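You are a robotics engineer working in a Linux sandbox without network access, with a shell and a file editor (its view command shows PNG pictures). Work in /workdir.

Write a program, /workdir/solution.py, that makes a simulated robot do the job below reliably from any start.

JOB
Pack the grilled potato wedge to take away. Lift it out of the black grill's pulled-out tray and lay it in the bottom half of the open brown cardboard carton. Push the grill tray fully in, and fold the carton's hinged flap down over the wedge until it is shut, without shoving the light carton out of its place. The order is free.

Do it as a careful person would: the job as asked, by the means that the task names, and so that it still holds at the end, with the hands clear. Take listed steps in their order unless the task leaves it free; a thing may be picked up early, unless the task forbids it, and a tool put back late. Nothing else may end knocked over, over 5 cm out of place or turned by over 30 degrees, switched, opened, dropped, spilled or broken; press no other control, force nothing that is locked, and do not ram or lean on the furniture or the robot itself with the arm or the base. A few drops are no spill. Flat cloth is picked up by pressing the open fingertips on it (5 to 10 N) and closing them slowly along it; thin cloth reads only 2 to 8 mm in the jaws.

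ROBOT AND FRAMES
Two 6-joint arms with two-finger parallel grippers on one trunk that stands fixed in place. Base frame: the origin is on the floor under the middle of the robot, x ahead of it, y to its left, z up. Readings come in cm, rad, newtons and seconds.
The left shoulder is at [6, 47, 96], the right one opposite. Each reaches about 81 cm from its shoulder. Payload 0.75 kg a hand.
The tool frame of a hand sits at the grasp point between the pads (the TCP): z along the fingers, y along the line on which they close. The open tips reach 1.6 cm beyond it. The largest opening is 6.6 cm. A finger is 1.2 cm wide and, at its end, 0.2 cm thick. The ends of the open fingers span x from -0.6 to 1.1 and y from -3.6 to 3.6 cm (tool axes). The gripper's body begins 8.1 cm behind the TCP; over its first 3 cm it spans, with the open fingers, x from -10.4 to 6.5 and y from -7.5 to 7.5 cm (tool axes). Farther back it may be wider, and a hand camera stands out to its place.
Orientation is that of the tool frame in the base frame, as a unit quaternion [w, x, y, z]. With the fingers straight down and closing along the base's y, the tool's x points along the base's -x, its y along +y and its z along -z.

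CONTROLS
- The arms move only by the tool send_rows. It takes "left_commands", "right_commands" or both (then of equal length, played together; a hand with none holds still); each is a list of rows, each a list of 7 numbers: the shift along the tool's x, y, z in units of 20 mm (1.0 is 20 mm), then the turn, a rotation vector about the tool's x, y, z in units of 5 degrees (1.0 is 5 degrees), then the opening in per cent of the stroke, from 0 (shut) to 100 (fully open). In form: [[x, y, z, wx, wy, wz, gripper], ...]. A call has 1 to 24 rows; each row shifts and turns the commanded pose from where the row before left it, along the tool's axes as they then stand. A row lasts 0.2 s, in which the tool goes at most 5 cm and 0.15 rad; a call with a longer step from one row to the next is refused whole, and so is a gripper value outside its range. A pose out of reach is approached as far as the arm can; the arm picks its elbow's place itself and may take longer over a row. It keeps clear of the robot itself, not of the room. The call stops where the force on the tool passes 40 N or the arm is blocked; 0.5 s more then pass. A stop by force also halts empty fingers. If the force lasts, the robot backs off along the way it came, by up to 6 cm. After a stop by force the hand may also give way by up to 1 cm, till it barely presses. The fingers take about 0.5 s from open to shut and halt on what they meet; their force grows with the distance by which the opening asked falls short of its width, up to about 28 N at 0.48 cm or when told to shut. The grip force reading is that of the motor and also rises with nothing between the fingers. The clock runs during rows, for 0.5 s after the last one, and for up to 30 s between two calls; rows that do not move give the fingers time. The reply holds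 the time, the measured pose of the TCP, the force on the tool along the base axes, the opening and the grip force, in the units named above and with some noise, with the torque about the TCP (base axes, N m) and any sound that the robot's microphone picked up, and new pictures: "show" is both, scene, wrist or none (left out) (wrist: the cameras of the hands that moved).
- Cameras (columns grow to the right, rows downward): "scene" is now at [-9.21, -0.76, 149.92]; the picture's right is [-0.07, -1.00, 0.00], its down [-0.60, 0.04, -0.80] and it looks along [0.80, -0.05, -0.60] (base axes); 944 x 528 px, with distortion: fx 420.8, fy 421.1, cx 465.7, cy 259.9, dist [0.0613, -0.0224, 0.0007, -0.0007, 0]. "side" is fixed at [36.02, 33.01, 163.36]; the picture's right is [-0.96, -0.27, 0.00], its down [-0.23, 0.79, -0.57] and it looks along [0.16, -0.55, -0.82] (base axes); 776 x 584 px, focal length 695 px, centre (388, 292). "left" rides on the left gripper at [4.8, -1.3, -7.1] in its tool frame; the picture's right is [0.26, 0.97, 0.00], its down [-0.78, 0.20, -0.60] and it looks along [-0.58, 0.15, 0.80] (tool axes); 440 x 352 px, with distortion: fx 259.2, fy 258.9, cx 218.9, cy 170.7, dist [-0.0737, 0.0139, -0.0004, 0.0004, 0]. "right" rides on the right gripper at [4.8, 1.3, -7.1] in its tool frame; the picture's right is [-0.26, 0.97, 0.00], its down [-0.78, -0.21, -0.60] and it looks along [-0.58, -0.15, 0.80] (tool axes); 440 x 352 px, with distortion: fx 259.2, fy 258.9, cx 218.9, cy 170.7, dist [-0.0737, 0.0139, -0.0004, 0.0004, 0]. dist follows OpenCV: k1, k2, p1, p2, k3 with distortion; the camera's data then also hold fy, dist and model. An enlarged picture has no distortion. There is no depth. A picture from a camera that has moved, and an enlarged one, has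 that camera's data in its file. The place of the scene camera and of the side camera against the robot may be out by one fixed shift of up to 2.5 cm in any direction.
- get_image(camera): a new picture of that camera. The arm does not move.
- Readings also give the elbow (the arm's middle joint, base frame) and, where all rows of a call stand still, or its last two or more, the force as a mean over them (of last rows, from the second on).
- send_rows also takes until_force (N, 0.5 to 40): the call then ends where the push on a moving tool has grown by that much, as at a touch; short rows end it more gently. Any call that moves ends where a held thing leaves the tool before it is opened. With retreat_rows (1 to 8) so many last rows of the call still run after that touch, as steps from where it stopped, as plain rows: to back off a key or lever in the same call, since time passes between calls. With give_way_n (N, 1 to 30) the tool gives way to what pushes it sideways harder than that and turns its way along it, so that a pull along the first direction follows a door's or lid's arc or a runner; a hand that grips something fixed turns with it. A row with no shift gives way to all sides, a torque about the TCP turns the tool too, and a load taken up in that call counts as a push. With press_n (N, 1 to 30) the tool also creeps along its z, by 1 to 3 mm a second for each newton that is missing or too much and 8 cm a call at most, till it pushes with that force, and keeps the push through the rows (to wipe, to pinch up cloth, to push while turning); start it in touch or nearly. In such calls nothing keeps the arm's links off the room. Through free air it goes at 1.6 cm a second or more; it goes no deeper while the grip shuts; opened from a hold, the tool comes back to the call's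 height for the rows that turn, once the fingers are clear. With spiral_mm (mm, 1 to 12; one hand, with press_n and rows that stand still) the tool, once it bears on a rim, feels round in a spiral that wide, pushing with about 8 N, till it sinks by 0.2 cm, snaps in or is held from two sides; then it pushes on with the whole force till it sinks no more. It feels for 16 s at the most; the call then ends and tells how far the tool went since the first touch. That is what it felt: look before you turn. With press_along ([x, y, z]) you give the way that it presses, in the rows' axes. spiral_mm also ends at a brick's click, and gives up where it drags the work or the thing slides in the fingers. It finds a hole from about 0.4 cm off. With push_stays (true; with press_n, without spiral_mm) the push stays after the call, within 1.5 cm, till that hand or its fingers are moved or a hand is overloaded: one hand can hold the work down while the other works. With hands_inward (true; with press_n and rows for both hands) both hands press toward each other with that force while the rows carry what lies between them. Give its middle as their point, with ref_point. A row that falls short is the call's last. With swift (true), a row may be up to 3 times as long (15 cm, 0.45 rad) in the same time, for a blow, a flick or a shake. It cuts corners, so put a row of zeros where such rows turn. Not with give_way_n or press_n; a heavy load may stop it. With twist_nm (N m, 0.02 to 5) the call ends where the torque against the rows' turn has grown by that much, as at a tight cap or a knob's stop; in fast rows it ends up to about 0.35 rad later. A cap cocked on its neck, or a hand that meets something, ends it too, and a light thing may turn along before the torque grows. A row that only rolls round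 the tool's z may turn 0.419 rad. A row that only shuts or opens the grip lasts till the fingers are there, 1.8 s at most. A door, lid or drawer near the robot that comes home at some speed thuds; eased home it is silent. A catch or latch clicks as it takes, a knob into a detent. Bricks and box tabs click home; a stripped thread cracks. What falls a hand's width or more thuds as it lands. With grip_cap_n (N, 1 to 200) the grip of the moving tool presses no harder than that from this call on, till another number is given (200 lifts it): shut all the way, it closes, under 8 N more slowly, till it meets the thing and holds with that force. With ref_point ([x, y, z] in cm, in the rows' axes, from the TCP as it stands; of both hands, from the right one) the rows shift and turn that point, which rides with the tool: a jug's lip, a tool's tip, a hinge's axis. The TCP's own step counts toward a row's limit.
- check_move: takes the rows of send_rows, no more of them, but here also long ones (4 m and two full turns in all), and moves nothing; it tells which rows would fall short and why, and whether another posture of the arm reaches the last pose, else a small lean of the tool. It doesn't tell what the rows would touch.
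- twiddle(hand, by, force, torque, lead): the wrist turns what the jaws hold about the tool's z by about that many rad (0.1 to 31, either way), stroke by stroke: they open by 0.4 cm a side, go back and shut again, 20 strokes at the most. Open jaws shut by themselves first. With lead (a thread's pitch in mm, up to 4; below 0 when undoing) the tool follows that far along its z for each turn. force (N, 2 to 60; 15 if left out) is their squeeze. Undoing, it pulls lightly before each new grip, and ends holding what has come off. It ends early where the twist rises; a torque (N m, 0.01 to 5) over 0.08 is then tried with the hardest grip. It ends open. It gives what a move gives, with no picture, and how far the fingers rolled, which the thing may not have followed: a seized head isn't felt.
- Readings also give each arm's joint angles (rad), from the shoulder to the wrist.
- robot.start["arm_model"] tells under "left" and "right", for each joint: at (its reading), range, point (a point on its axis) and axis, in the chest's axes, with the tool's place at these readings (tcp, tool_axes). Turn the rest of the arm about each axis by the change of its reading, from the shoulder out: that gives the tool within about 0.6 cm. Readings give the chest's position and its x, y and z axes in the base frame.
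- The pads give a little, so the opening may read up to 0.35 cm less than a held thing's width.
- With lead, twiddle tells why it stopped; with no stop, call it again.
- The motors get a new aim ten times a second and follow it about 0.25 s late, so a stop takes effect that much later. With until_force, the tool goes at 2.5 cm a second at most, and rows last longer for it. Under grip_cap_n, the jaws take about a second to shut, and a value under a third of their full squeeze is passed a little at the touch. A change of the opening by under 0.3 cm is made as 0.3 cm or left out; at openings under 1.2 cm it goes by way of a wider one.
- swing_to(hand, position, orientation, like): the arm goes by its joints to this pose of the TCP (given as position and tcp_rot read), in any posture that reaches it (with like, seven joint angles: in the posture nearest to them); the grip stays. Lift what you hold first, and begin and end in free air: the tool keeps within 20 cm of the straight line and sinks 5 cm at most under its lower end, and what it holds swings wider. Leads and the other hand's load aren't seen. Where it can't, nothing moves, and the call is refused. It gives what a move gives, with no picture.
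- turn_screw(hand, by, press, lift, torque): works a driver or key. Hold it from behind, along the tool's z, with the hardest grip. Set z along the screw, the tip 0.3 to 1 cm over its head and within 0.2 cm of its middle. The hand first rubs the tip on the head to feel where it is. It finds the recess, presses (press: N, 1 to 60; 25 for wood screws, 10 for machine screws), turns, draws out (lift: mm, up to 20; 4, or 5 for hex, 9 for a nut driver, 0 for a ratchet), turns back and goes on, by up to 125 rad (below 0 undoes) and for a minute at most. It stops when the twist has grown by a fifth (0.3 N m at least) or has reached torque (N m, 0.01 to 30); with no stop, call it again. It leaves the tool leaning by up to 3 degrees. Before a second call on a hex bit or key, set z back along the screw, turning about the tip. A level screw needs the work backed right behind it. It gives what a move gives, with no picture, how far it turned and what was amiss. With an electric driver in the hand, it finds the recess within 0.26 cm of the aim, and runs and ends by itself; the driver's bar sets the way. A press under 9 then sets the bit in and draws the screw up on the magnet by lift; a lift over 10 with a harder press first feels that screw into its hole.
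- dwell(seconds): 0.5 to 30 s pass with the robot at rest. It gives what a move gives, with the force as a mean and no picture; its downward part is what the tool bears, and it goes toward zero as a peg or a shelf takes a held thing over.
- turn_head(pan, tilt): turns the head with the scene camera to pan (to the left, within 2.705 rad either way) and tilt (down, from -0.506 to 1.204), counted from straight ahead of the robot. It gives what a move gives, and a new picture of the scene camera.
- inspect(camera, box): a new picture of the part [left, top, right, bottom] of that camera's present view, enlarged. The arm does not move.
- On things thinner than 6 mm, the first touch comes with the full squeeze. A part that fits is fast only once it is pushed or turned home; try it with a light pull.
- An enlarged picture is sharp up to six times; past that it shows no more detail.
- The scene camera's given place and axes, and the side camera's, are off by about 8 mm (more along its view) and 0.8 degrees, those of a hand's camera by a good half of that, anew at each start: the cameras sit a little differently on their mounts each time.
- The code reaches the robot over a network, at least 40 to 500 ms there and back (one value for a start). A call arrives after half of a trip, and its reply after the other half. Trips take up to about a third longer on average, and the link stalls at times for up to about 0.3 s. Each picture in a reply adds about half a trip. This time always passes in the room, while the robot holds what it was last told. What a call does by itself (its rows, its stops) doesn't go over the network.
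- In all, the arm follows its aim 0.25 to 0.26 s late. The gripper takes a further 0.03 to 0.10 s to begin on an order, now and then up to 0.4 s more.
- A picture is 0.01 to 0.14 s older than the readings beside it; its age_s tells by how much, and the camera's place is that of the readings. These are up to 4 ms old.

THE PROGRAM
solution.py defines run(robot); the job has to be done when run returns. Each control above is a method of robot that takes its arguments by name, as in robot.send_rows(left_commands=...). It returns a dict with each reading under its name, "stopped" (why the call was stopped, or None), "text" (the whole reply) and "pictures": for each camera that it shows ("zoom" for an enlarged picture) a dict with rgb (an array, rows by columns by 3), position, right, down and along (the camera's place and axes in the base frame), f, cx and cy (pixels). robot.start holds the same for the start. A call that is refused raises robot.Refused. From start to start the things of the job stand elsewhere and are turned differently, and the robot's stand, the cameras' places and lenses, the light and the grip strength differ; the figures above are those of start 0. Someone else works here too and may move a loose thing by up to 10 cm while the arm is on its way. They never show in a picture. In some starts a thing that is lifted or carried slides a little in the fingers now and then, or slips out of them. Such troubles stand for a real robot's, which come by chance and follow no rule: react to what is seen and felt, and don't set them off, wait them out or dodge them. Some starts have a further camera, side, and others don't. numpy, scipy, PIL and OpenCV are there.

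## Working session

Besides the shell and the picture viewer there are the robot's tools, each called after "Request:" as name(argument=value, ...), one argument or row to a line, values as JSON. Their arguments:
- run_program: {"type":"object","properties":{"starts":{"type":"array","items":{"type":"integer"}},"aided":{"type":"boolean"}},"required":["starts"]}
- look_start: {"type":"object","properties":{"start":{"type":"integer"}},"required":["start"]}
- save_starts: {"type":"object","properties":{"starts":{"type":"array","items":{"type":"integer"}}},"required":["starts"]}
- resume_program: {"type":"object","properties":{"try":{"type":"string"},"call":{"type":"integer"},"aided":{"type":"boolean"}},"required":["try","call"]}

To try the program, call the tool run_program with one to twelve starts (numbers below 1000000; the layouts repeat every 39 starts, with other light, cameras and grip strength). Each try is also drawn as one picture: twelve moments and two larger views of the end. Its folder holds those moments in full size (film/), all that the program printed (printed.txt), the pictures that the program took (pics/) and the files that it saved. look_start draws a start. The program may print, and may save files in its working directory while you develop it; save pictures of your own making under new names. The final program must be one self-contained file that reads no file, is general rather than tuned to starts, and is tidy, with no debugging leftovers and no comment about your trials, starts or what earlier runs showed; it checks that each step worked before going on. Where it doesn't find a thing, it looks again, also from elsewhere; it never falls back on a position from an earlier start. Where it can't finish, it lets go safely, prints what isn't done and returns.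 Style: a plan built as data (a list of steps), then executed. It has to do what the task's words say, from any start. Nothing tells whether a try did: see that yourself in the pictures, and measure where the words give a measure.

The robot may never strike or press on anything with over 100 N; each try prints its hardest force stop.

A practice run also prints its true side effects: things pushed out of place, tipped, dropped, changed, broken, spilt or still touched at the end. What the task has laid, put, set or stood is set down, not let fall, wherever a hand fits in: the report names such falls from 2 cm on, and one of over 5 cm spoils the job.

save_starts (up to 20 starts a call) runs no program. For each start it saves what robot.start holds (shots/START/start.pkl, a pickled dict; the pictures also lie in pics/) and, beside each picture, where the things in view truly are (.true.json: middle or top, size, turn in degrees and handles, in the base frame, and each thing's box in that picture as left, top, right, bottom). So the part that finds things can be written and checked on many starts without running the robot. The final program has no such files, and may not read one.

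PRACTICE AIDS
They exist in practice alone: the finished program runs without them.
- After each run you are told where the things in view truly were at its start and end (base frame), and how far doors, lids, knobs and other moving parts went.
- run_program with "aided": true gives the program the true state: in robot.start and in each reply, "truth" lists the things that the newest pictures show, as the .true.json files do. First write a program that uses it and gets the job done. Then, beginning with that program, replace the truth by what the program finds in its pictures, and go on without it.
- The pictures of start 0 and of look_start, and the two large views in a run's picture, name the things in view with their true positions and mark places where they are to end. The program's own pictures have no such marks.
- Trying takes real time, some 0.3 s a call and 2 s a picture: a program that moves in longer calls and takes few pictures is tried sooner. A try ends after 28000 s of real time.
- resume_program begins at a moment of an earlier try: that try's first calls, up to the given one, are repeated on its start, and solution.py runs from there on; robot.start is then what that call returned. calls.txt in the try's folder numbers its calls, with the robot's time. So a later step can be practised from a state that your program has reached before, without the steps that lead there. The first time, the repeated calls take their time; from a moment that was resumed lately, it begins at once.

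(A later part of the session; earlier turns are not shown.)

```bash
cd /workdir && cat src/c_arm.py src/d_plan.py
```

```text
# ---------------------------------------------------------------------------------------- the arms

UPPER_ARM, FOREARM, HAND = 30.59, 30.0, 19.97
SHOULDER = np.array([6.0, 47.0, 0.0])
STROKE, PINCH_OPENING, RELEASE_OPENING = 6.6, 2.7, 3.2
GRIP_FORCE, SHUT_FORCE = 4.0, 10.0
TIP = np.array([0.3, 0.0, 1.6])
EASY_REACH, FULL_REACH = 56.5, 59.3

# Spheres that fill a finger (x, y beyond the pad, z, radius) and the rest of the hand.
FINGER = np.array([[0.0, 0.15, 1.3, 0.3], [0.6, 0.15, 1.3, 0.3], [-0.2, 0.45, 0.4, 0.5], [0.7, 0.45, 0.4, 0.5],
                   [-0.4, 0.7, -0.6, 0.7], [0.8, 0.7, -0.6, 0.7], [-0.6, 0.95, -1.8, 0.95], [0.9, 0.95, -1.8, 0.95],
                   [-1.0, 1.2, -3.2, 1.2], [1.1, 1.2, -3.2, 1.2], [-1.5, 1.4, -4.7, 1.5], [1.5, 1.4, -4.7, 1.5],
                   [0.0, 1.2, -6.4, 1.9]])
BODY = np.array([[x, y, -8.5, 1.8] for x in (-1.3, 1.3) for y in (-6.1, -3.1, 0, 3.1, 6.1)]
                + [[3.2, 0, -10, 2], [-5.5, 0, -11.2, 2.4], [-9.2, -0.8, -11.2, 2.9], [-9.2, 0.8, -11.2, 2.9],
                   [-1.4, 0, -11.8, 3], [0, 0, -14.5, 3.2], [0, 0, -17.3, 3.4], [0, 0, -20, 3.9]])
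HAND_CAMERA = np.array([5.1, -1.3, -8.2, 1.7])


def joint_angles(wrist, frame):
    """Waist, shoulder, elbow, forearm roll, wrist pitch and wrist spin; wrist counts from the shoulder."""
    span = np.clip(length(wrist), 5, UPPER_ARM + FOREARM - 0.01)
    waist = bearing(wrist)
    shoulder = (np.arccos(wrist[..., 2] / length(wrist))
                - np.arccos((UPPER_ARM ** 2 + span ** 2 - FOREARM ** 2) / (2 * UPPER_ARM * span)))
    elbow = np.arccos((span ** 2 - UPPER_ARM ** 2 - FOREARM ** 2) / (2 * UPPER_ARM * FOREARM))
    hand = about(Y, -shoulder - elbow) @ about(Z, -waist) @ frame
    return np.stack([waist, shoulder, elbow, np.arctan2(hand[..., 1, 2], hand[..., 0, 2]),
                     np.arccos(np.clip(hand[..., 2, 2], -1, 1)), np.arctan2(hand[..., 2, 1], -hand[..., 2, 0])], -1)


def linkage(angles):
    """Elbow, wrist and TCP, counted from the shoulder, and the tool's axes."""
    upper = about(Z, angles[..., 0]) @ about(Y, angles[..., 1])
    fore = upper @ about(Y, angles[..., 2])
    frame = fore @ about(Z, angles[..., 3]) @ about(Y, angles[..., 4]) @ about(Z, angles[..., 5])
    elbow = UPPER_ARM * upper[..., 2]
    wrist = elbow + FOREARM * fore[..., 2]
    return elbow, wrist, wrist + HAND * frame[..., 2], frame


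def friction_lead(angles, way):
    """How far each joint's aim must run ahead, given the way that it last moved."""
    lead = way * np.array([0.003, 0.007, 0.009, 0.003, 0.004, 0.003])
    if way[1] < 0:
        lead[1] = -0.0008 * max(length(linkage(angles)[1][:2]) - 11, 5)
    return lead


class Arm:
    """One arm, moved in world poses.

    It learns the shift from its readings to the world (offset), the errors in its joints' zeros (bias)
    and how far its camera sits from the stated place (mount).
    """

    def __init__(self, robot, side):
        self.robot, self.side = robot, side
        self.sign = 1 if side == "left" else -1
        self.anchor = np.array(robot.start["chest position"], float) + SHOULDER * [1, self.sign, 1]
        self.offset, self.bias, self.mount = np.zeros(3), np.zeros(6), np.zeros(3)
        self.aligned = False
        self.note(robot.start)
        self.opening, self.grip_cap = STROKE, 200
        self.reset_aim()

    def note(self, reply):
        w, x, y, z = reply[f"{self.side}_tcp_rot"]
        self.read_place = np.array(reply[f"{self.side}_position"], float)
        self.read_frame = Rotation.from_quat([x, y, z, w]).as_matrix()
        self.read_angles = joint_angles(self.read_place - HAND * self.read_frame[:, 2] - self.anchor, self.read_frame)
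        self.width = reply[f"{self.side}_width"]

    def reset_aim(self):
        self.aim = (self.read_place, self.read_frame)
        self.goal, self.way, self.trim = self.read_angles, np.zeros(6), np.zeros(6)

    @property
    def shoulder(self):
        return self.anchor + self.offset

    @property
    def place(self):
        return self.shoulder + linkage(self.read_angles + self.bias)[2]

    @property
    def frame(self):
        return linkage(self.read_angles + self.bias)[3]

    @property
    def tip(self):
        return self.place + self.frame @ TIP

    @property
    def pose(self):
        return self.unwound(pose_of(self.place, self.frame))

    @property
    def rest_pose(self):
        return np.r_[self.shoulder + [29, 2 * self.sign - 5, 20], 0, 0.9, 0]

    @property
    def parked(self):
        return length(self.place - self.rest_pose[:3]) < 3

    @property
    def holding(self):
        return self.grip_cap == GRIP_FORCE and 0.5 < self.width < 2.8

    def calibrate(self, place, frame):
        """Explains where the hand was seen to be, with errors that are small at the fingertips in usual postures."""
        usual = joint_angles(choices(np.linspace(27, 54, 4), [0], [9]).T, FINGERS_DOWN)

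        def misfit(errors):
            bias, offset = errors[:6], errors[6:]
            _, _, reach, axes = linkage(self.read_angles + bias)
            return np.r_[(self.anchor + offset + reach - place) / 0.25,
                         Rotation.from_matrix(axes @ frame.T).as_rotvec() / 0.008,
                         (linkage(usual + bias)[2] - linkage(usual)[2]).ravel() / 1.4, bias / 0.045, offset / 1.7]

        self.bias, self.offset = np.split(least_squares(misfit, np.zeros(9)).x, [6])
        self.aligned = True

    def wrists(self, poses):
        return poses[..., :3] - HAND * frames(poses)[..., 2] - self.shoulder

    def angles(self, poses):
        """The joint angles for the poses, as the motors will read them."""
        return joint_angles(self.wrists(poses), frames(poses)) - self.bias

    def unwound(self, poses):
        """The same poses, with the yaw that the wrist reaches without passing its end stop."""
        poses, angles = np.array(poses, float), self.angles(poses)
        centre = angles[..., 0] - wrap(angles[..., 5])
        poses[..., 3] = centre + wrap(poses[..., 3] - centre)
        return poses

    def drawn_in(self, poses, limit=EASY_REACH + 1):
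        """The poses, moved level toward the shoulder where the wrist would lie beyond the limit."""
        wrist = self.wrists(poses)
        out = length(wrist[..., :2])
        excess = np.maximum(out - np.sqrt(np.maximum(limit ** 2 - wrist[..., 2] ** 2, 1)), 0)
        return shifted(poses, -excess[..., None] * heading(bearing(wrist)))

    def strain(self, poses):
        """A cost for postures near the arm's limits; infinite beyond them."""
        _, _, elbow, roll, pitch, spin = np.moveaxis(np.abs(self.angles(poses)), -1, 0)
        span = (UPPER_ARM + FOREARM) * np.cos(elbow / 2)
        nearness = np.stack([(span - EASY_REACH) / (FULL_REACH - EASY_REACH), (20 - span) / 6, (roll - 1.3) / 0.9,
                             (pitch - 1.95) / 0.18, (0.5 - pitch) / 0.3, (spin - 2.6) / 0.3], -1)
        return np.where(nearness.max(-1) > 1, np.inf, 2 * (np.maximum(nearness, 0) ** 2).sum(-1))

    def spheres(self, poses, opening):
        """Centres and radii of the spheres that fill the fingers, the hand and the forearm at each pose."""
        fingers = np.r_[FINGER + [0, opening / 2, 0, 0], (FINGER + [0, opening / 2, 0, 0]) * [1, -1, 1, 1]]
        hand = np.r_[fingers, BODY, [HAND_CAMERA * [1, self.sign, 1, 1]]]
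        centres = poses[:, None, :3] + hand[:, :3] @ np.swapaxes(frames(poses), 1, 2)
        elbow, wrist, _, _ = linkage(self.angles(poses) + self.bias)
        forearm = self.shoulder + wrist[:, None] + np.linspace(0.13, 0.65, 5)[:, None] * (elbow - wrist)[:, None]
        return np.concatenate([centres, forearm], 1), np.r_[hand[:, 3], [3.6] * 5]

    def crowding(self, poses, opening, boxes, load=(), wider=1.0):
        """For each pose: 0 where every box has its margin, 1 where something touches, more where it cuts in."""
        centres, radii = self.spheres(poses, opening)
        bulk = np.where(np.arange(len(radii)) < 2 * len(FINGER), radii, np.inf)
        if len(load):
            carried = poses[:, None, :3] + load @ np.swapaxes(frames(poses), 1, 2)
            centres = np.concatenate([centres, carried], 1)
            radii, bulk = (np.r_[values, [Wedge.HALF_HEIGHT] * len(load)] for values in (radii, bulk))
        worst = np.zeros(len(poses))
        for box in boxes:
            gaps = (box.distance(centres) - radii)[:, bulk > box.touch]
            worst = np.maximum(worst, 1 - gaps.min(1) / (box.margin * wider))
        return worst

    def shadows(self, margin):
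        """Convex shapes round the whole arm as it stands, for telling what it hides in a picture."""
        centres, radii = self.spheres(self.pose[None], self.width)
        elbow, wrist, _, _ = linkage(self.read_angles + self.bias)
        ball = choices(*[(-1, 0, 1)] * 3).T
        ball = ball[length(ball) > 0]
        ball /= length(ball)[:, None]
        links = [self.shoulder + np.r_[a + ball * (4.5 + margin), b + ball * (4.5 + margin)]
                 for a, b in ((0 * elbow, elbow), (elbow, wrist))]
        return [centre + ball * (radius + margin) for centre, radius in zip(centres[0], radii)] + links

    def send(self, rows, show="none"):
        reply = self.robot.send_rows(**{f"{self.side}_commands": rows}, show=show, grip_cap_n=self.grip_cap)
        self.note(reply)
        if reply["stopped"] or "out of reach" in reply["text"]:
            self.reset_aim()
            raise Setback(f"the {self.side} arm was stopped: {reply['stopped'] or 'out of reach'}")
        return reply

    def rest(self, count, show="none"):
        return self.send([[0.0] * 6 + [100 * self.opening / STROKE]] * count, show)

    def rows_to(self, angles):
        """The rows that take the aim to these joint angles, allowing for friction."""
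        moving = np.abs(angles - self.goal) > 3e-4
        self.way = np.where(moving, np.sign(angles - self.goal), self.way)
        self.goal = angles
        _, _, place, frame = linkage(angles + friction_lead(angles, self.way) + self.trim)
        return self.rows_for(place + self.anchor, frame)

    def rows_for(self, place, frame):
        shift, swing = place - self.aim[0], Rotation.from_matrix(self.aim[1].T @ frame).as_rotvec()
        count = int(max(length(shift) / 4.5, length(swing) / 0.14)) + 1
        rows = [[*((self.aim[1] @ turn(swing * k / count)).T @ shift / count / 2),
                 *(np.degrees(swing) / count / 5), 100 * self.opening / STROKE] for k in range(count)]
        self.aim = (place, frame)
        return np.array(rows).tolist()

    def relax(self):
        """Takes the aim back to where the hand is, so that it touches without pressing."""
        rows = self.rows_for(self.read_place, self.read_frame)
        self.reset_aim()
        self.send(rows)

    def follow(self, poses, learn=True):
        """Moves through the poses, a row each. In free air, what is left over trims later aims."""
        if np.isinf(self.strain(poses[-1:])).any() and length(self.wrists(poses[-1])) > FULL_REACH + 0.8:
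            raise Setback(f"a pose lies beyond the {self.side} arm's reach")
        self.goal = self.read_angles if learn else self.goal
        rows = [row for angles in self.angles(poses) for row in self.rows_to(angles)]
        for first in range(0, len(rows), 24):
            self.send(rows[first:first + 24])
        if learn:
            self.trim = np.clip(self.trim + 0.7 * wrap(self.goal - self.read_angles), -0.03, 0.03)

    def glide(self, pose, step=1.0, stride=2.5):
        """A straight, careful move in short calls that ends close to the pose."""
        for stop in between(self.pose, self.unwound(pose), stride, 0.3):
            self.follow(between(self.pose, stop, step))
        self.settle(pose)

    def settle(self, pose, within=0.25):
        for _ in range(3):
            if length(self.place - pose[:3]) > within:
                self.follow(pose[None])

    def feel(self, pose, direction, free, limit, step=0.2):
        """Creeps on from a pose until something halts the hand; returns how far it got, or None.

        Within the free distance only a firm halt counts.
        """
        start, reached = (self.place - pose[:3]) @ direction, 0.0
        for ahead in np.arange(1, round(limit / step) + 3) * step:
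            self.follow(shifted(pose, direction * (start + ahead))[None], learn=False)
            before, reached = reached, (self.place - pose[:3]) @ direction - start
            if reached - before < 0.4 * step and ahead - reached > (0.6 * step if start + reached > free else 0.8):
                self.relax()
                return start + reached
        return None

    def grip(self, opening, cap=200):
        self.opening, self.grip_cap = opening, cap
        self.rest(6 if cap == GRIP_FORCE else 2)

    def view(self):
        """A picture of the hand's camera, which is given in the tool frame."""
        picture = Picture(self.rest(1, show="wrist")["pictures"][self.side])
        picture.origin = (picture.origin - self.read_place) @ self.read_frame + self.mount
        picture.axes = self.read_frame.T @ picture.axes
        return picture

    def look(self):
        """A picture of the hand's camera, which is placed in the world."""
        picture = self.view()
        picture.origin = self.place + self.frame @ picture.origin
        picture.axes = self.frame @ picture.axes
        picture.hide(self.shadows(0.4)[:2 * len(FINGER)])
        return picture

    def travel(self, pose, boxes, top):
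        """Goes up, across and down to a pose, no higher than it takes to keep clear."""
        start, end = self.pose, self.unwound(pose)
        limit = max(EASY_REACH + 1, length(self.wrists(np.array([start, end]))).max())
        routes = []
        for height in np.r_[np.arange(min(start[2], end[2]), top, 1.5), top]:
            corners = [start] + [shifted(p, Z * max(height - p[2], 0)) for p in (start, end)] + [end]
            legs = [self.drawn_in(between(a, b, 2.0), limit) for a, b in zip(corners, corners[1:])
                    if length(a - b) > 0.01]
            path = np.concatenate(legs or [end[None]])
            crowd = self.crowding(path, max(self.opening, self.width), boxes, wider=1.7)
            awkward = np.isinf(self.strain(path)).sum()
            routes.append((20 * crowd.max() ** 2 + (crowd ** 2).sum() + 0.1 * height + 0.5 * awkward, len(routes), legs))
        for leg in min(routes)[2]:
            for part in np.array_split(leg, len(leg) // 12 + 1):
                self.follow(part)
        self.settle(end)


# --------------------------------------------------------------------------------- choosing poses

PITCHES = np.arange(-4, 6) * 0.15


@dataclass(frozen=True)
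class Move:
    """A chosen hand pose with the way up from it; crowding is as Arm.crowding gives it."""
    pose: np.ndarray
    back: np.ndarray
    crowding: float
    cost: float

    def backed(self, arm, distance):
        limit = max(EASY_REACH + 1, length(arm.wrists(self.pose)))
        return arm.drawn_in(shifted(self.pose, self.back * distance), limit)


@dataclass(frozen=True)
class Hold:
    """The hand's lean against the level wedge, and how far from the wedge's middle it grips."""
    pitch: float
    roll: float
    shift: float = 0.0

    @property
    def load(self):
        """Points along the wedge, in the tool frame."""
        along = np.array([-np.cos(self.pitch), 0, np.sin(self.pitch)])
        up = np.array([-np.sin(self.pitch), 0, -np.cos(self.pitch)])
        return lower_corner(self.pitch) + 0.7 * up + (np.linspace(-2.8, 2.8, 5) - self.shift)[:, None] * along


def lower_corner(pitch):
    """The part of the fingers' ends that is lowest at this pitch, in the tool frame."""
    return TIP + 0.6 * np.clip(np.asarray(pitch) / 0.15, -1, 1)[..., None] * X


def resting(poses, height, opening, load=()):
    """The poses, raised or lowered till the lowest part of the fingers or their load is at this height."""
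    up = frames(poses)[..., 2, :]
    lowest = up @ TIP - 0.6 * np.abs(up[..., 0]) - (opening / 2 + 0.2) * np.abs(up[..., 1])
    if len(load):
        lowest = np.minimum(lowest, (up @ load.T).min(-1) - Wedge.HALF_HEIGHT)
    return shifted(poses, (height - lowest - poses[..., 2])[..., None] * Z)


def cheapest(arm, poses, backs, costs, opening, boxes, load=(), keep=200):
    """Adds strain and crowding, at each pose and on the way up from it, to the costs; returns the best and its index."""
    costs, crowd = costs + arm.strain(poses), np.full(len(poses), np.inf)
    total = crowd.copy()
    live = np.flatnonzero(np.isfinite(costs))
    if len(live):
        crowd[live] = arm.crowding(poses[live], opening, boxes, load)
        live = live[np.argsort(costs[live] + 12 * crowd[live] ** 2)[:keep]]
        limit = np.maximum(EASY_REACH + 1, length(arm.wrists(poses[live])))
        for distance in (3, 6, 9, 13):
            raised = arm.drawn_in(shifted(poses[live], backs[live] * distance), limit)
            crowd[live] = np.maximum(crowd[live], arm.crowding(raised, opening, boxes, load))
            costs[live] += np.minimum(arm.strain(raised), 10) / 4
        total[live] = costs[live] + 12 * crowd[live] ** 2
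    best = total.argmin()
    return Move(poses[best], backs[best], crowd[best], total[best]), best


def plan_laying(arm, carton, boxes, hold, changes, yaw_now=None):
    """The best pose for setting the wedge down on the carton's floor; changes are those of pitch to try."""
    yaw, change, rocking, spot = choices(np.radians(np.arange(0, 360, 15)), changes, (-0.2, 0, 0.2), range(9))
    aside = np.where(spot > 0, 1.3, 0)[:, None] * heading(carton.yaw + spot * np.pi / 4)
    poses = poses_at(carton.base + aside, yaw, hold.pitch + change, hold.roll + rocking, hold.load.mean(0))
    poses = arm.unwound(resting(poses, carton.base[2] + Carton.THICKNESS, 2 * Wedge.HALF_WIDTH, hold.load))
    costs = 6 * np.abs(change) + 4 * np.abs(rocking) + 0.4 * (spot > 0)
    costs += 0 if yaw_now is None else 0.4 * np.abs(poses[:, 3] - yaw_now)
    return cheapest(arm, poses, np.tile(Z, (len(poses), 1)), costs, RELEASE_OPENING, boxes, hold.load, keep=80)[0]


def best_pinch(arm, wedge, boxes, costs, side, skew, pitch, roll, shift, aside):
    """The cheapest of many ways to stand the open fingers round the wedge, and its hold."""
    yaw = wedge.yaw + np.pi * (side < 0)
    spot = wedge.foot + shift[:, None] * heading(yaw) + aside[:, None] * heading(yaw + np.pi / 2)
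    poses = poses_at(spot, yaw + skew, pitch, -side * roll, lower_corner(pitch))
    poses = arm.unwound(resting(poses, wedge.foot[2], PINCH_OPENING))
    backs = heading(yaw + skew) * -np.sin(pitch)[:, None] + np.cos(pitch)[:, None] * Z
    move, best = cheapest(arm, poses, backs, costs + 0.2 * np.abs(arm.angles(poses)[:, 5]), PINCH_OPENING, boxes)
    return move, Hold(pitch[best], -side[best] * roll[best], shift[best])


def plan_grasp(arm, wedge, boxes, roll, later):
    """A pinch that will carry the wedge; later gives the further cost of each side and pitch.

    One side of the wedge slopes, so the hand rolls to bring the finger on the skin side lower.
    """
    ways = choices((1, -1), (-0.4, -0.2, 0, 0.2, 0.4), PITCHES, [roll], (-1.3, -0.7, 0, 0.7, 1.3), [0])
    side, skew, pitch, _, shift, _ = ways
    costs = 6 * np.abs(skew) + 2.5 * pitch ** 2 + 1.5 * shift ** 2 + [later.get(key, 0) for key in zip(side, pitch)]
    return best_pinch(arm, wedge, boxes, costs, *ways)


def plan_catch(arm, wedge, boxes):
    """A pinch that is good enough to slide the wedge along on what it lies on."""
    ways = choices((1, -1), np.arange(-2, 3) * 0.4, np.arange(-3, 5) * 0.22, (-0.35, -0.15, 0, 0.18, 0.35),
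                   np.arange(-3, 4) * 0.75, (-0.45, 0, 0.45))
    _, skew, pitch, roll, shift, aside = ways
    costs = 3 * skew ** 2 + pitch ** 2 + 3 * np.abs(roll - 0.18) + 0.4 * shift ** 2 + 2 * np.abs(aside)
    return best_pinch(arm, wedge, boxes, costs, *ways)


def plan_slide(arm, wedge, hold, grill, boxes):
    """The level shift of the hand that takes a caught wedge to where the fingers have most room."""
    distance, angle = choices((3, 5, 7, 9), np.arange(16) * np.pi / 8)
    shifts = distance[:, None] * heading(angle)
    on_the_way = np.max([arm.crowding(shifted(arm.pose, share * shifts), arm.width, boxes, hold.load)
                         for share in (0.25, 0.5, 0.75, 1)], axis=0)
    count, there = np.ones(len(shifts)), []
    for side in (1, -1):
        poses = poses_at(wedge.foot + shifts, (wedge.yaw + np.pi * (side < 0)) * count, 0.1 * count,
                         -side * 0.2 * count, TIP)
        there.append(arm.crowding(arm.drawn_in(arm.unwound(poses)), PINCH_OPENING + 2, boxes, wider=2))
    costs = (12 * on_the_way ** 2 + 3 * np.min(there, axis=0) + 0.1 * distance
             + np.minimum(arm.strain(shifted(arm.pose, shifts)), 20)
             + np.maximum(-Grill.TABLE_EDGE - grill.local(wedge.foot + shifts)[:, 0], 0))
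    return shifts[costs.argmin()]


def eased(corners, step):
    """A path past the corners, with rounded turns, that starts and ends slowly."""
    path = np.concatenate([corners[:1] * 2] + [between(a, b, step, 0.12) for a, b in zip(corners, corners[1:])]
                          + [corners[-1:] * 2])
    return (path[:-2] + path[1:-1] + path[2:])[1:] / 3


def plan_carry(arm, end, load, carton, grill, boxes):
    """A level path to over the end pose, as low as will clear the rims, so that a slip does no harm."""
    start, table = arm.pose, carton.base[2]
    boxes = boxes + carton.bottom_boxes(margin=1.1) + carton.flap_boxes()
    limit = max(EASY_REACH + 1, length(arm.wrists(np.array([start, end]))).max())
    detours = [[]] + [[np.r_[carton.base + radius * heading(angle), start[3:] + share * (end - start)[3:]]]
                      for radius, angle, share in choices((12, 17), np.arange(12) * np.pi / 6, (0.2, 0.6, 1)).T]
    best = (np.inf, None)
    for height in (4.7, 7, 11, 15, 19, 23):
        for detour in detours:
            path = np.r_[[start], eased([start, *detour, end], 2.6)]
            path = arm.drawn_in(resting(path, table + height, 2 * Wedge.HALF_WIDTH, load), limit)
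            over_edge = (grill.local(path[:, :3])[:, 0] < -Grill.TABLE_EDGE).sum()
            cost = 0.35 * height + 0.12 * len(path) + over_edge + 2 * np.isinf(arm.strain(path)).sum()
            if cost < best[0]:
                ends = np.r_[between(start, path[0], 2), between(path[-1], end, 2)]
                cost += 20 * max(arm.crowding(path, arm.width, boxes, load).max(),
                                 arm.crowding(ends, arm.width, boxes, load).max() - 0.3) ** 2
                best = min(best, (cost, path), key=lambda route: route[0])
    return best[1]


def plan_push(arm, grill, boxes):
    """Poses of the shut fingers just before the tray's front and just short of where it is in."""
    options = []
    for left, first, last in choices((0, -6, 6), (-0.15, 0, 0.15, 0.3), (0.3, 0.45, 0.6)).T:
        tips = np.array([grill.at(-Grill.TRAY_LIP - back, left, 1.3) for back in (max(grill.out, 0) + 3.4, 3)])
        start, end = arm.unwound(poses_at(tips, np.full(2, grill.yaw), np.array([first, last]), np.zeros(2), TIP))
        path = np.r_[between(shifted(start, 8 * Z), start, 2), between(start, shifted(end, 2.5 * grill.axes[:, 0]), 2)]
        cost = 12 * arm.crowding(path, 0, boxes).max() ** 2 + arm.strain(path).max()
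        options.append((cost + 0.05 * abs(left) + last - first, len(options), start, end))
    cost, _, start, end = min(options)
    if cost > 15:
        raise Setback("there is no room for the hand before the tray")
    return start, end


def on_flap(arm, carton, turns, aside, gap=0.0):
    """Poses that lay the shut fingers against the flap's top; turns are the last three numbers of each pose."""
    axes, top = carton.flap_axes, carton.flap_boxes()[0]
    outward = np.interp(carton.flap, (1.0, 1.9), (10.6, 10.0))
    poses = np.c_[carton.hinge + (aside[:, None] * Y + [outward, 0, Carton.FLAP_DEPTH]) @ axes.T, turns]
    tools = np.swapaxes(frames(poses), 1, 2)
    poses[:, :3] -= TIP @ tools
    fingers = np.r_[FINGER, FINGER * [1, -1, 1, 1]]
    for _ in range(4):
        depth = (fingers[:, 3] - top.distance(poses[:, None, :3] + fingers[:, :3] @ tools)).max(1)
        poses = shifted(poses, np.maximum(depth, 0)[:, None] * axes[:, 2])
    return arm.unwound(shifted(poses, gap * axes[:, 2]))


def plan_folding(arm, carton, boxes, final):
    """The cost of this arm's best stroke that folds the flap to the final angle, and its poses from behind the flap."""
    spin, toward, along, aside = choices(np.arange(12) * np.pi / 6, np.arange(-3, 4) * 0.2, np.arange(-5, 6) * 0.25,
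                                         (-3.3, 0, 3.3))
    lean = toward[:, None] * heading(carton.yaw) + along[:, None] * heading(carton.yaw + np.pi / 2)
    turns = np.c_[carton.yaw + spin, lean[:, :2]]
    glancing = np.maximum(carton.flap - 1.4 - toward - 0.4 * np.abs(along), 0)
    costs = 20 * glancing ** 2 + toward ** 2 + 1.5 * along ** 2 + 0.2 * np.abs(aside)
    stages = ([(carton.flap, 2.5, 0)] + [(flap, 0, 0) for flap in np.linspace(final, carton.flap, 6)]
              + [(carton.flap, 2.5, 4), (carton.flap, 2.5, 8)])
    crowd, strain = np.zeros((2, len(costs)))
    for count, (flap, gap, lift) in enumerate(stages):
        live = np.argsort(costs + strain + 12 * crowd ** 2)[:400 if count else None]
        costs[np.setdiff1d(np.arange(len(costs)), live)] = np.inf
        stage = replace(carton, flap=flap)
        poses = on_flap(arm, stage, turns[live], aside[live], gap)
        poses = arm.drawn_in(shifted(poses, lift * Z), FULL_REACH - 1) if lift else poses
        strain[live] = np.maximum(strain[live], arm.strain(poses) + 0.1 * np.abs(arm.angles(poses)[:, 5]))
        flap_boxes = [replace(box, margin=1.5, touch=0 if lift else 2) for box in stage.flap_boxes()]
        crowd[live] = np.maximum(crowd[live], arm.crowding(poses, 0, boxes + stage.bottom_boxes() + flap_boxes))
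    costs += strain + 12 * crowd ** 2
    best = [costs.argmin()]
    flaps = np.linspace(carton.flap, final, int(abs(carton.flap - final) / 0.06) + 2)
    arc = [(carton.flap, gap) for gap in (2.5, 1.8, 1.2, 0.6)] + [(flap, 0) for flap in flaps]
    return costs.min(), np.concatenate([on_flap(arm, replace(carton, flap=flap), turns[best], aside[best], gap)
                                        for flap, gap in arc])


def plan_view(arm, target, boxes, distance):
    """A pose from which the hand's camera sees the target clear of the fingers."""
    swing, pitch = choices(np.linspace(-1, 1, 9), np.linspace(-0.3, 0.6, 7))
    sight = np.array([4.8, -1.3 * arm.sign, -7.1]) + distance * np.array([-0.36, 0.12 * arm.sign, 0.925])
    poses = arm.unwound(poses_at(target, bearing(target - arm.shoulder) + swing, pitch, 0 * pitch, sight))
    costs = (np.abs(swing) + 2 * np.abs(pitch) + 3 * arm.strain(poses)
             + 30 * arm.crowding(poses, STROKE, boxes, wider=2.5) ** 2)
    if np.isinf(costs.min()):
        raise Setback(f"the {arm.side} hand cannot get a view of the place")
    return poses[costs.argmin()]
```

```bash
cd /workdir && cat src/e_job.py src/f_run.py
```

```text
# ------------------------------------------------------------------------- what the robot knows

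WORKTOP_AIM = np.array([42.0, -12.0, 80.0])
HEAD_SWEEP = ((0, 0), (0.35, -0.1), (-0.35, -0.1), (0, -0.3))
BENCH_FRONT, BENCH_TOP = 17.5, -12.7


class Job:
    """The robot, and the things as they were last seen."""

    def __init__(self, robot):
        self.robot = robot
        self.arms = [Arm(robot, "right"), Arm(robot, "left")]
        self.scene = Picture(robot.start["pictures"]["scene"])
        self.carton = self.grill = self.table = self.wedge = None
        self.carrier, self.hold, self.taken_at = self.arms[0], None, None
        self.pinches = self.slides = self.misses = 0
        self.mirages = []
        self.laid = self.packed = self.tray_home = self.flap_home = False

    @property
    def top(self):
        """A height for the TCP that clears everything on the worktop."""
        return self.table + 27

    def fixtures(self):
        bench = self.arms[0].shoulder * [0, 0, 1] + self.arms[0].offset * [1, 1, 0]
        return [Box.spanning(self.table * Z, np.eye(3), (0, -100, -10), (100, 100, 0), 1.5, touch=1.0),
                Box.spanning(bench, np.eye(3), (-40, -62, BENCH_TOP - 5), (BENCH_FRONT, 62, BENCH_TOP), 2.0),
                *self.grill.body_boxes()]

    def obstacles(self):
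        return self.fixtures() + self.grill.tray_boxes() + self.carton.boxes()

    def travel(self, arm, pose):
        """Takes one empty hand to a pose, with the other out of its way."""
        for other in self.arms:
            if other is not arm:
                self.park(other)
        arm.travel(pose, self.obstacles(), self.top)

    def carry(self, pose):
        """Takes the held wedge, low and smoothly, to over a pose."""
        arm, boxes = self.carrier, self.fixtures() + self.grill.tray_boxes()
        path = plan_carry(arm, pose, self.hold.load, self.carton, self.grill, boxes)
        arm.follow(eased([arm.pose, path[0]], 1.5))
        arm.follow(path[1:])

    def set_down(self, pose):
        """Lowers the held wedge till it rests, near this pose, and lets go of it."""
        arm, above = self.carrier, shifted(pose, 1.2 * Z)
        arm.follow(eased([arm.pose, above], 1.5))
        arm.settle(above, 0.5)
        if arm.feel(above, -Z, 0.3, 3) is None:
            raise Setback("the wedge did not come to rest")
        arm.grip(RELEASE_OPENING)
        arm.glide(shifted(arm.pose, 2 * Z))

    def park(self, arm):
        """Takes a hand out of the way: with the wedge, to over where that was taken from."""
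        if arm.holding:
            self.carry(self.taken_at)
        elif self.grill is None and not arm.parked:
            arm.follow(between(arm.pose, arm.rest_pose, 3))
        elif not arm.parked:
            arm.travel(arm.rest_pose, self.obstacles(), self.top)

    def back_off(self, arm, distance=8):
        """Takes a hand up and away from what it was working at, by the way with most room."""
        ways = [Z + share * away for share in (0, 0.5, 1.5) for away in (-arm.frame[:, 2], -self.grill.axes[:, 0])]
        ends = [arm.drawn_in(shifted(arm.pose, way * distance / length(way)), FULL_REACH - 1) for way in ways]
        paths = [between(arm.pose, end, 1.5) for end in ends]
        arm.follow(min(paths, key=lambda path: (arm.crowding(path, arm.width, self.obstacles()) ** 2).sum()))

    def seen(self, data):
        picture = Picture(data)
        for arm in self.arms:
            picture.hide(arm.shadows(1.5 if arm.aligned else 4))
        return picture

    def aim_head(self, pan, tilt):
        sight = WORKTOP_AIM - self.scene.origin
        reply = self.robot.turn_head(pan=float(bearing(sight) + pan),
                                     tilt=float(min(np.arctan2(-sight[2], length(sight[:2])) + tilt, 1.2)))
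        self.scene = self.seen(reply["pictures"]["scene"])

    def look(self, centre, half_width):
        """An enlarged picture of the scene camera round a point."""
        size = np.array(self.scene.hidden.shape[::-1])
        half = size * min(half_width * self.scene.scale(centre) / size[0], 0.5)
        middle = np.clip(self.scene.project(centre), half, size - half)
        box = [int(edge) for edge in (*(middle - half), *(middle + half))]
        return self.seen(self.robot.inspect(camera="scene", box=box)["pictures"]["zoom"])

    def carton_stays(self):
        """Looks whether the carton still stands as last seen, and keeps what it sees if so."""
        picture = self.look(self.carton.middle, 30)
        fit = fit_carton(picture, self.carton, np.zeros(8), [1, 1, 0.1, 0.1, 0.2] + [1e-4] * 3, picture.origin)
        stays = fit.overlap > 0.8 and fit.carton.differs(self.carton) < 1.2
        if stays and fit.good:
            self.carton = fit.carton
        return stays

    def find_carton(self):
        """Finds the carton anew, wherever it stands and however far it is open."""
        flaps = np.radians([0, 25, 55, 85, 110, 140])
        for sweep in HEAD_SWEEP:
            self.aim_head(*sweep)
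            table = WORKTOP_AIM[2] if self.table is None else self.table
            for pixels in map(pixels_of, patches(self.scene.tan > TAN)[:3]):
                middle = self.scene.cast(pixels.mean(0), table + 5)
                if len(pixels) < 50 * self.scene.scale(middle) ** 2 or length(middle - WORKTOP_AIM) > 55:
                    continue
                fit = search_carton(self.look(middle, 30), middle - 5 * Z, flaps, 3 if self.table is None else 0.1)
                if fit.good:
                    self.carton = fit.carton
                    self.table = fit.carton.base[2] if self.table is None else self.table
                    return
            for arm in self.arms:
                self.park(arm)
        raise Setback("the carton is not to be seen")

    def update_carton(self):
        """Returns whether the carton has moved, having found it again if so."""
        moved = not self.carton_stays()
        if moved:
            self.find_carton()
        return moved

    def find_grill(self):
        for sweep in HEAD_SWEEP:
            self.aim_head(*sweep)
            rough, _ = locate_grill(self.scene, self.table)
            picture = self.look(rough.at(0, 0, 4), 42)
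            grill, quality = locate_grill(picture, self.table, rough)
            out, clearness = tray_travel(picture, grill)
            if quality > 0.45 and clearness > 0.08:
                self.grill = replace(grill, out=out)
                return
        raise Setback("the grill and its tray are not to be seen")

    def wedge_in(self, picture, passed_over=()):
        """The loose wedge in a picture, if there is one apart from the places to pass over."""
        return next((wedge for wedge in loose_wedges(picture, self.carton, self.grill)
                     if all(length(wedge.foot - place) > 2.5 for place in passed_over)), None)

    def look_from_above(self, arm, place, distance):
        self.travel(arm, plan_view(arm, place, self.obstacles(), distance))
        if arm.opening != STROKE:
            arm.grip(STROKE)
        return arm.look()

    def look_in_carton(self):
        """Looks whether the wedge lies in the carton; a fainter mark will do once it was felt to rest there."""
        self.update_carton()
        for distance in (24, 29):
            mark = floor_mark(self.look_from_above(self.carrier, self.carton.base, distance), self.carton)
            self.packed = mark > (0.018 if self.laid else 0.032)
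            if self.packed:
                break
        return self.packed

    def find_wedge(self):
        """Looks from where the cameras are, then from above; None if the wedge has got into the carton."""
        places = [self.grill.at(-9, left, Grill.TRAY_FLOOR) for left in (0, 22, -10, 45)]
        pictures = [self.carrier.look()] + [self.look(place, 36) for place in places[:2]]
        sightings = filter(None, [self.wedge_in(picture, self.mirages) for picture in pictures])
        wedge = max(sightings, key=lambda wedge: min(wedge.seen, 6), default=None)
        if self.pinches and not (wedge and self.grill.in_tray(wedge.foot)) and self.look_in_carton():
            return None
        if wedge:
            return wedge
        for place in places:
            arm = min(self.arms, key=lambda arm: length(arm.shoulder - place))
            wedge = (self.wedge_in(self.look_from_above(arm, place, 32))
                     or self.wedge_in(self.look(place, 36), self.mirages))
            if wedge:
                return wedge
        raise Setback("the wedge is not to be seen")

    def align(self, arm):
        """Learns where the hand truly is and how it is turned, from its view of the carton."""
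        for distance in (33, 38, 29, 35):
            if arm.aligned:
                return
            arm.grip(STROKE)
            self.travel(arm, plan_view(arm, self.carton.middle, self.obstacles(), distance))
            if self.update_carton():
                continue
            fit = sight_carton(arm.look(), self.carton, arm.place, 1.5 if self.arms[0].aligned else 2.5)
            error = self.carton.base - fit.carton.base
            if fit.good and length(arm.offset + error) < 6.5 and length(fit.twist) < 0.25:
                arm.calibrate(arm.place + error, turn(fit.twist) @ arm.frame)
                for other in self.arms:
                    other.offset = other.offset if other.aligned else arm.offset
        if not arm.aligned:
            raise Setback(f"the {arm.side} hand's camera does not show the carton where the scene camera does")


# --------------------------------------------------------------------------------------- the steps

PINCH_ROLLS = (0.21, 0.26, 0.18, 0.23, 0.3, 0.14)


def clear_view(job):
    """Opens and parks both hands, and lets each camera find its place from the fingers."""
    for arm in job.arms:
        arm.grip(STROKE)
        job.park(arm)
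        offset, quality = finger_offset(arm.view(), arm.width / 2)
        if quality > 0.5:
            arm.mount = arm.mount + offset


def hands_clear(job):
    return all(arm.parked for arm in job.arms)


def survey(job):
    job.find_carton()
    job.find_grill()
    job.align(job.arms[0])


def surveyed(job):
    return job.arms[0].aligned


def approach(job, arm, pinch):
    """Comes down over the wedge, looking on the way; returns the pinch as the last look corrects it."""
    for distance in (11, 5.5, 2.8):
        if distance > 10:
            arm.grip(STROKE)
            job.travel(arm, pinch.backed(arm, distance))
        else:
            arm.glide(pinch.backed(arm, distance))
        seen = job.wedge_in(arm.look())
        if seen is None or length(seen.foot - job.wedge.foot) > 4:
            job.mirages.append(job.wedge.foot)
            raise Setback("the wedge is no longer where it was seen")
        along = heading(seen.yaw)
        slack = max(Wedge.LENGTH - seen.seen - 0.3, 0) / 2
        error = seen.foot - job.wedge.foot
        error -= along * np.clip(error @ along, -slack, slack)
        swing = wrap(seen.yaw - job.wedge.yaw)
        if length(error) > 2 or abs(swing if distance > 10 else wrap(2 * swing) / 2) > 0.3:
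            raise Setback("the wedge lies otherwise than it first seemed")
        job.wedge = replace(job.wedge, foot=job.wedge.foot + error)
        pinch = replace(pinch, pose=shifted(pinch.pose, error))
        if arm.opening != PINCH_OPENING:
            arm.grip(PINCH_OPENING)
    return pinch


def take_hold(job, arm, pinch, hold):
    """Stands the fingertips round the wedge, which also tells their true height, and closes them gently."""
    job.align(arm)
    job.carrier, job.hold = arm, hold
    pose = approach(job, arm, pinch).pose
    arm.glide(shifted(pose, 1.5 * Z))
    depth = arm.feel(pose, -Z, -0.8, 3)
    if depth is None or depth < -0.9 - 0.3 * job.misses:
        job.misses += 1
        raise Setback("the fingertips did not come to rest beside the wedge")
    arm.grip(0, GRIP_FORCE)
    if not arm.holding:
        raise Setback("the fingers closed without the wedge")
    arm.offset = arm.offset + np.clip(depth, -0.8, 0.4) * Z
    job.taken_at = arm.pose


def best_arm(job, plan):
    """The right arm with its plan, unless that is poor and the left arm's is clearly better."""
    right, left = job.arms
    first = plan(right)
    second = plan(left) if first[0].cost > 6 else first
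    return (left, *second) if second[0].cost < first[0].cost - 3 else (right, *first)


def make_room(job):
    """Slides a wedge that lies too near a wall or the grill to where it can be gripped well."""
    job.update_carton()
    job.wedge = job.find_wedge()
    if not has_room(job):
        job.slides += 1
        arm, catch, hold = best_arm(job, lambda arm: plan_catch(arm, job.wedge, job.obstacles()))
        if catch.crowding > 1.3:
            raise Setback("there is no room for the fingers round the wedge")
        take_hold(job, arm, catch, hold)
        end = shifted(arm.pose, plan_slide(arm, job.wedge, hold, job.grill, job.obstacles()) + 0.1 * Z)
        arm.follow(between(arm.pose, end, 0.6), learn=False)
        arm.grip(PINCH_OPENING)
        job.back_off(arm)
        job.wedge = job.find_wedge()


def has_room(job):
    """Whether a good pinch is within reach, if one is needed; less will do after a slide than after a miss."""
    if job.packed:
        return True
    grasp = best_arm(job, lambda arm: plan_grasp(arm, job.wedge, job.obstacles(), PINCH_ROLLS[0], {}))[1]
    return grasp.crowding < 1 and grasp.cost < max(2.5 + 3 * job.slides - job.misses, 1.5)


def pick_up_wedge(job):
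    boxes, roll = job.obstacles(), PINCH_ROLLS[job.pinches % len(PINCH_ROLLS)]

    def plan(arm):
        later = {(side, pitch): min(plan_laying(arm, job.carton, boxes, Hold(pitch, -side * roll), (-0.2, 0, 0.2)).cost, 30)
                 for side in (1, -1) for pitch in PITCHES}
        return plan_grasp(arm, job.wedge, boxes, roll, later)

    arm, grasp, hold = best_arm(job, plan)
    if grasp.crowding > 1:
        raise Setback("there is no room for the fingers round the wedge")
    take_hold(job, arm, grasp, hold)
    job.pinches, job.laid = job.pinches + 1, False
    rise = np.array([0.1, 0.2, 0.35, 0.55, 0.8, 1.1, 1.4, 1.7, 1.95, 2.1])[:, None] * grasp.back / grasp.back[2]
    arm.follow(shifted(arm.pose, rise))


def wedge_held(job):
    job.carrier.rest(1)
    return job.carrier.holding


def lay_wedge(job):
    arm = job.carrier
    job.update_carton()
    laying = plan_laying(arm, job.carton, job.obstacles(), job.hold, np.arange(-4, 5) * 0.1, arm.pose[3])
    if laying.crowding > 1:
        raise Setback("there is no room for the hand in the carton")
    job.carry(laying.pose)
    if not job.carton_stays():
        raise Setback("the carton is no longer where it was seen")
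    job.set_down(laying.pose)
    job.laid = True
    arm.glide(laying.backed(arm, 9))


def wedge_in_carton(job):
    return job.look_in_carton()


def push_tray(job):
    arm, grill = job.arms[0], job.grill
    start, end = plan_push(arm, grill, job.fixtures() + job.carton.boxes())
    arm.grip(0, SHUT_FORCE)
    job.travel(arm, shifted(start, 6 * Z))
    arm.glide(start)
    arm.follow(between(start, end, 0.8), learn=False)
    depth = arm.feel(end, grill.axes[:, 0], 1.0, 6)
    job.tray_home = depth is not None and depth > 1
    job.grill = replace(grill, out=0.0)
    arm.glide(shifted(end, 2 * Z))
    job.park(arm)


def tray_in(job):
    job.find_grill()
    return job.tray_home and job.grill.out < 1.5


def fold_stroke(job):
    """Folds the flap till it is about shut, or part of the way where that is easier; returns the arm and its last pose."""
    job.update_carton()
    boxes = job.fixtures() + job.grill.tray_boxes()
    finals = (0.0, 1.1) if job.carton.flap > 1.4 else (0.0,)
    cost, _, final, arm = min(
        (plan_folding(arm, job.carton, boxes, final)[0] + 2 * final + (not arm.aligned), arm.sign, final, arm)
        for arm in job.arms for final in finals)
    if cost > 25:
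        raise Setback("neither hand can get behind the flap")
    job.align(arm)
    _, stroke = plan_folding(arm, job.carton, boxes, final)
    arm.grip(0, SHUT_FORCE)
    job.travel(arm, stroke[0])
    if not job.carton_stays():
        raise Setback("the carton is no longer where it was seen")
    swing = stroke[1:] if final else stroke[1:-2]
    for part in np.array_split(swing, len(swing) // 12 + 1):
        arm.follow(part)
    job.carton = replace(job.carton, flap=final)
    return arm, stroke[-1]


def fold_flap(job):
    """Folds the flap down and presses it lightly till it lies on the rim."""
    arm, end = fold_stroke(job)
    if job.carton.flap:
        job.back_off(arm, 4)
        arm, end = fold_stroke(job)
    depth = arm.feel(end, -Z, -1.0, 3)
    job.flap_home = depth is not None and depth > -1.0
    arm.glide(shifted(arm.pose, 3 * Z))
    job.park(arm)


def flap_shut(job):
    job.update_carton()
    return job.flap_home and job.carton.flap < 0.12


def withdraw(job):
    for arm in job.arms:
        job.park(arm)


def free_hands(job):
    """Lifts any empty hand that is still down among the things."""
    for arm in job.arms:
        if job.grill is not None and not arm.holding and arm.tip[2] < job.table + 9:
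            job.back_off(arm)


def hands_free(job):
    return job.grill is None or all(arm.holding or arm.tip[2] > job.table + 4 for arm in job.arms)


def let_go(job):
    """Puts a wedge that is still held back where it was taken from."""
    if job.carrier.holding:
        job.carry(job.taken_at)
        job.set_down(job.taken_at)
    free_hands(job)
    withdraw(job)


# ---------------------------------------------------------------------------------------- the plan

@dataclass(frozen=True)
class Step:
    """Act does the step and check tells whether it worked.

    A step that handles the wedge is left out once that is packed, and starts again with the search if it is lost.
    """
    name: str
    act: Callable
    check: Callable
    tries: int
    handles_wedge: bool = False


SEARCH = Step("find the wedge and make room round it", make_room, has_room, 14, handles_wedge=True)
PLAN = [
    Step("clear the view", clear_view, hands_clear, 3),
    Step("find the carton and the grill", survey, surveyed, 3),
    SEARCH,
    Step("lift the wedge out", pick_up_wedge, wedge_held, 14, handles_wedge=True),
    Step("lay the wedge in the carton", lay_wedge, wedge_in_carton, 8, handles_wedge=True),
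    Step("push the tray in", push_tray, tray_in, 3),
    Step("fold the flap shut", fold_flap, flap_shut, 4),
    Step("take the hands clear", withdraw, hands_clear, 2),
]
RECOVER = Step("free the hands", free_hands, hands_free, 2)
GIVE_UP = Step("let go and take the hands clear", let_go, hands_clear, 3)


def attempt(job, step):
    """Runs a step and its check once, and returns whether it worked."""
    try:
        step.act(job)
        if not step.check(job):
            raise Setback("its check failed")
    except (Setback, job.robot.Refused) as trouble:
        print(f"{step.name}: {trouble}")
        return False
    return True


def insist(job, step):
    return any(attempt(job, step) for _ in range(step.tries))


def run(robot):
    job, index, failures = Job(robot), 0, [0] * len(PLAN)
    while index < len(PLAN):
        step = PLAN[index]
        if step.handles_wedge and job.packed or attempt(job, step):
            index += 1
            continue
        failures[index] += 1
        insist(job, RECOVER)
        if failures[index] == step.tries:
            insist(job, GIVE_UP)
            print("Not done: " + "; ".join(step.name for step in PLAN[index:]))
            return
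        if step.handles_wedge and not job.carrier.holding:
            index = PLAN.index(SEARCH)
    print("Done: the wedge is in the carton, the tray is in and the flap is shut.")
```

```bash
cd /workdir && cat dev/build.py dev/x1.py dev/spy.py; ls dev shots runs
```

```text
import sys
parts=['a_base.py','b_vision.py','c_arm.py','d_plan.py','e_job.py']
src=''.join(open('/workdir/src/'+f).read() for f in parts)
import os
if os.path.exists('/workdir/src/f_run.py'):src+=open('/workdir/src/f_run.py').read()
open('/workdir/dev/prog.py','w').write(src)
if len(sys.argv)>1 and sys.argv[1]=='final':open('/workdir/solution.py','w').write(src)
elif len(sys.argv)>1:open('/workdir/solution.py','w').write(open('/workdir/dev/'+sys.argv[1]).read())
import sys;sys.path.insert(0,'/workdir/dev')
from spy import *
NEG=True
def run(robot):
    def wrap(f):
        def g(job):
            log('==',f.__name__);r=f(job)
            if f.__name__=='survey' and NEG:prog.floor_mark(job.look_from_above(job.carrier,job.carton.base,24),job.carton)
            log('   ',f.__name__,r,'carton',short(job.carton),'grill',short(job.grill));return r
        return g
    for k,s in enumerate(prog.PLAN):
        prog.PLAN[k]=dataclasses.replace(s,act=wrap(s.act),check=wrap(s.check))
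        if s is prog.SEARCH:prog.SEARCH=prog.PLAN[k]
    wf=prog.floor_mark
    def wof(p,c):
        pickle.dump((p,c,TRUTH.get('potato wedge'),TRUTH.get('floor')),open(f'floor_{CALLS[0]:03d}.pkl','wb'));return wf(p,c)
    prog.floor_mark=wof
    prog.print=lambda *a:(log('PRINT',*a),print(*[str(x)[:110].replace('the ','') for x in a]))
    try:prog.run(Spy(robot))
    except Exception:log(traceback.format_exc());print('failed',traceback.format_exc()[-400:])
"""dev harness: wraps robot and prog functions to log to log.txt / log.pkl"""
import sys,pickle,time,traceback,functools,dataclasses
sys.path.insert(0,'/workdir/dev')
import numpy as np, prog
np.set_printoptions(precision=2,suppress=True,linewidth=220)
LOG=open('log.txt','w');TRUTH={};CALLS=[0]
def log(*a):print(*a,file=LOG,flush=True)
class Spy:
    def __init__(s,robot):
        s._r=robot;s.start=robot.start;s.Refused=robot.Refused;s.last={};s.note('start',robot.start,{})
    def note(s,name,r,kw):
        extra=[l for l in r['text'].split('\n') if not l.startswith(('left_','right_','chest','head','clock','right joints','left joints')) and l.strip()] if name=='send_rows' else []
        for t in r.get('truth',[]) or []:TRUTH['floor' if 'top' in t else t['name']]=t
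        st=[]
        for n,k in(('potato wedge','centre'),('floor','top'),('floor','yaw'),('burger box lid','now'),('grill tray','now')):
            if n in TRUTH and s.last.get((n,k))!=TRUTH[n][k]:s.last[n,k]=TRUTH[n][k];st.append(f'{n[-5:]}.{k}={TRUTH[n][k]}')
        h='left' if 'left_commands' in kw else 'right'
        if name=='send_rows':log(f'  #{CALLS[0]} {r["clock"]} {h[0]} n{len(kw[h+"_commands"])}',np.array(r[h+'_position']),'F',np.array(r[h+'_ft_force']).round(),'w',r[h+'_width'],r[h+'_grip_force'],r['stopped'] or '',extra or '',*st)
        else:log(f'  #{CALLS[0]} {name}',*st)
    def __getattr__(s,name):
        f=getattr(s._r,name)
        def g(**kw):
            r=f(**kw);CALLS[0]+=1;s.note(name,r,kw);return r
        return g
def short(v):
    if dataclasses.is_dataclass(v):return type(v).__name__+'('+', '.join(short(getattr(v,f.name)) for f in dataclasses.fields(v))+')'
    if isinstance(v,(tuple,list)):return '('+', '.join(short(x) for x in v)+')'
    if isinstance(v,(float,np.floating)):return f'{v:.2f}' if abs(v)>.2 else f'{v:.3f}'
    return str(v)
def trace(owner,*names):
    for name in names:
        def mk(f,name):
            @functools.wraps(f)
            def g(*a,**k):
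                t=time.process_time()
                try:r=f(*a,**k)
                except Exception as e:log('!',name,repr(e));raise
                log('>',name,short(r),f'[{time.process_time()-t:.1f}s]');return r
            return g
        if hasattr(owner,name):setattr(owner,name,mk(getattr(owner,name),name))
trace(prog,'finger_offset','search_carton','sight_carton','locate_grill','tray_travel','plan_grasp','plan_view','approach','plan_catch','plan_slide','plan_push')
trace(prog,'floor_mark');trace(prog.Job,'carton_stays','wedge_in');trace(prog.Arm,'feel')
_pf=prog.plan_folding
def pf(arm,c,b,f):
    r=_pf(arm,c,b,f);log('> plan_folding',arm.side,f,round(r[0],2),r[1][0],r[1][-1]);return r
prog.plan_folding=pf
_pc=prog.plan_carry
def pc(arm,end,*a):
    r=_pc(arm,end,*a);log('> plan_carry',len(r),r[0],r[len(r)//2],r[-1],'end',end,'offset',arm.offset);return r
prog.plan_carry=pc

_cal=prog.Arm.calibrate
def cal(a,p,f):
    _cal(a,p,f);log('> calibrate',a.side,np.degrees(a.bias),a.offset)
prog.Arm.calibrate=cal
dev:
__pycache__
after.py
build.py
cfg.json
fit0.py
hand_err.pkl
kin.py
lib0.py
loss.py
m1.png
m2.png
m3.png
m4.png
mont.py
prog.py
prog_old.py
spy.py
summ.py
t_f2.py
t_feat.py
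t_finger.py
t_floor.py
t_fold.py
t_grill0.py
t_hand.py
t_joint.py
t_joint2.py
t_junk.py
t_lag.py
t_plan.py
t_shape.py
t_sight.py
t_slide.py
t_vis.py
util.py
w.py
world.py
x1.py
x2.py
x3.py
x4.py

runs:
002_start0
003_start5
004_start12
004_start13
004_start5
005_start5
006_start0
006_start1
006_start2
006_start3
006_start4
006_start5
006_start6
006_start7
006_start8
006_start9
007_start0
007_start5
008_start5
009_start13
009_start2
009_start3
009_start5
010_start2
010_start3
010_start5
011_start2
011_start3
011_start5
012_start13
012_start3
012_start5
012_start8
013_start13
013_start3
013_start5
014_start13
014_start5
015_start5
016_start13
016_start2
016_start3
016_start5
017_start13
017_start3
017_start5
018_start10
018_start13
018_start3
018_start5
019_start10
019_start13
019_start3
019_start5
020_start0
020_start1
020_start12
020_start6
020_start9
021_start2
021_start3
021_start4
021_start5
021_start7
021_start8
022_start7
023_start10
023_start11
023_start13
023_start14
023_start15
023_start7
024_start16
024_start17
024_start18
024_start19
024_start43
024_start48

shots:
0
1
10
11
12
13
14
15
16
17
18
19
2
3
4
5
6
7
8
9
```

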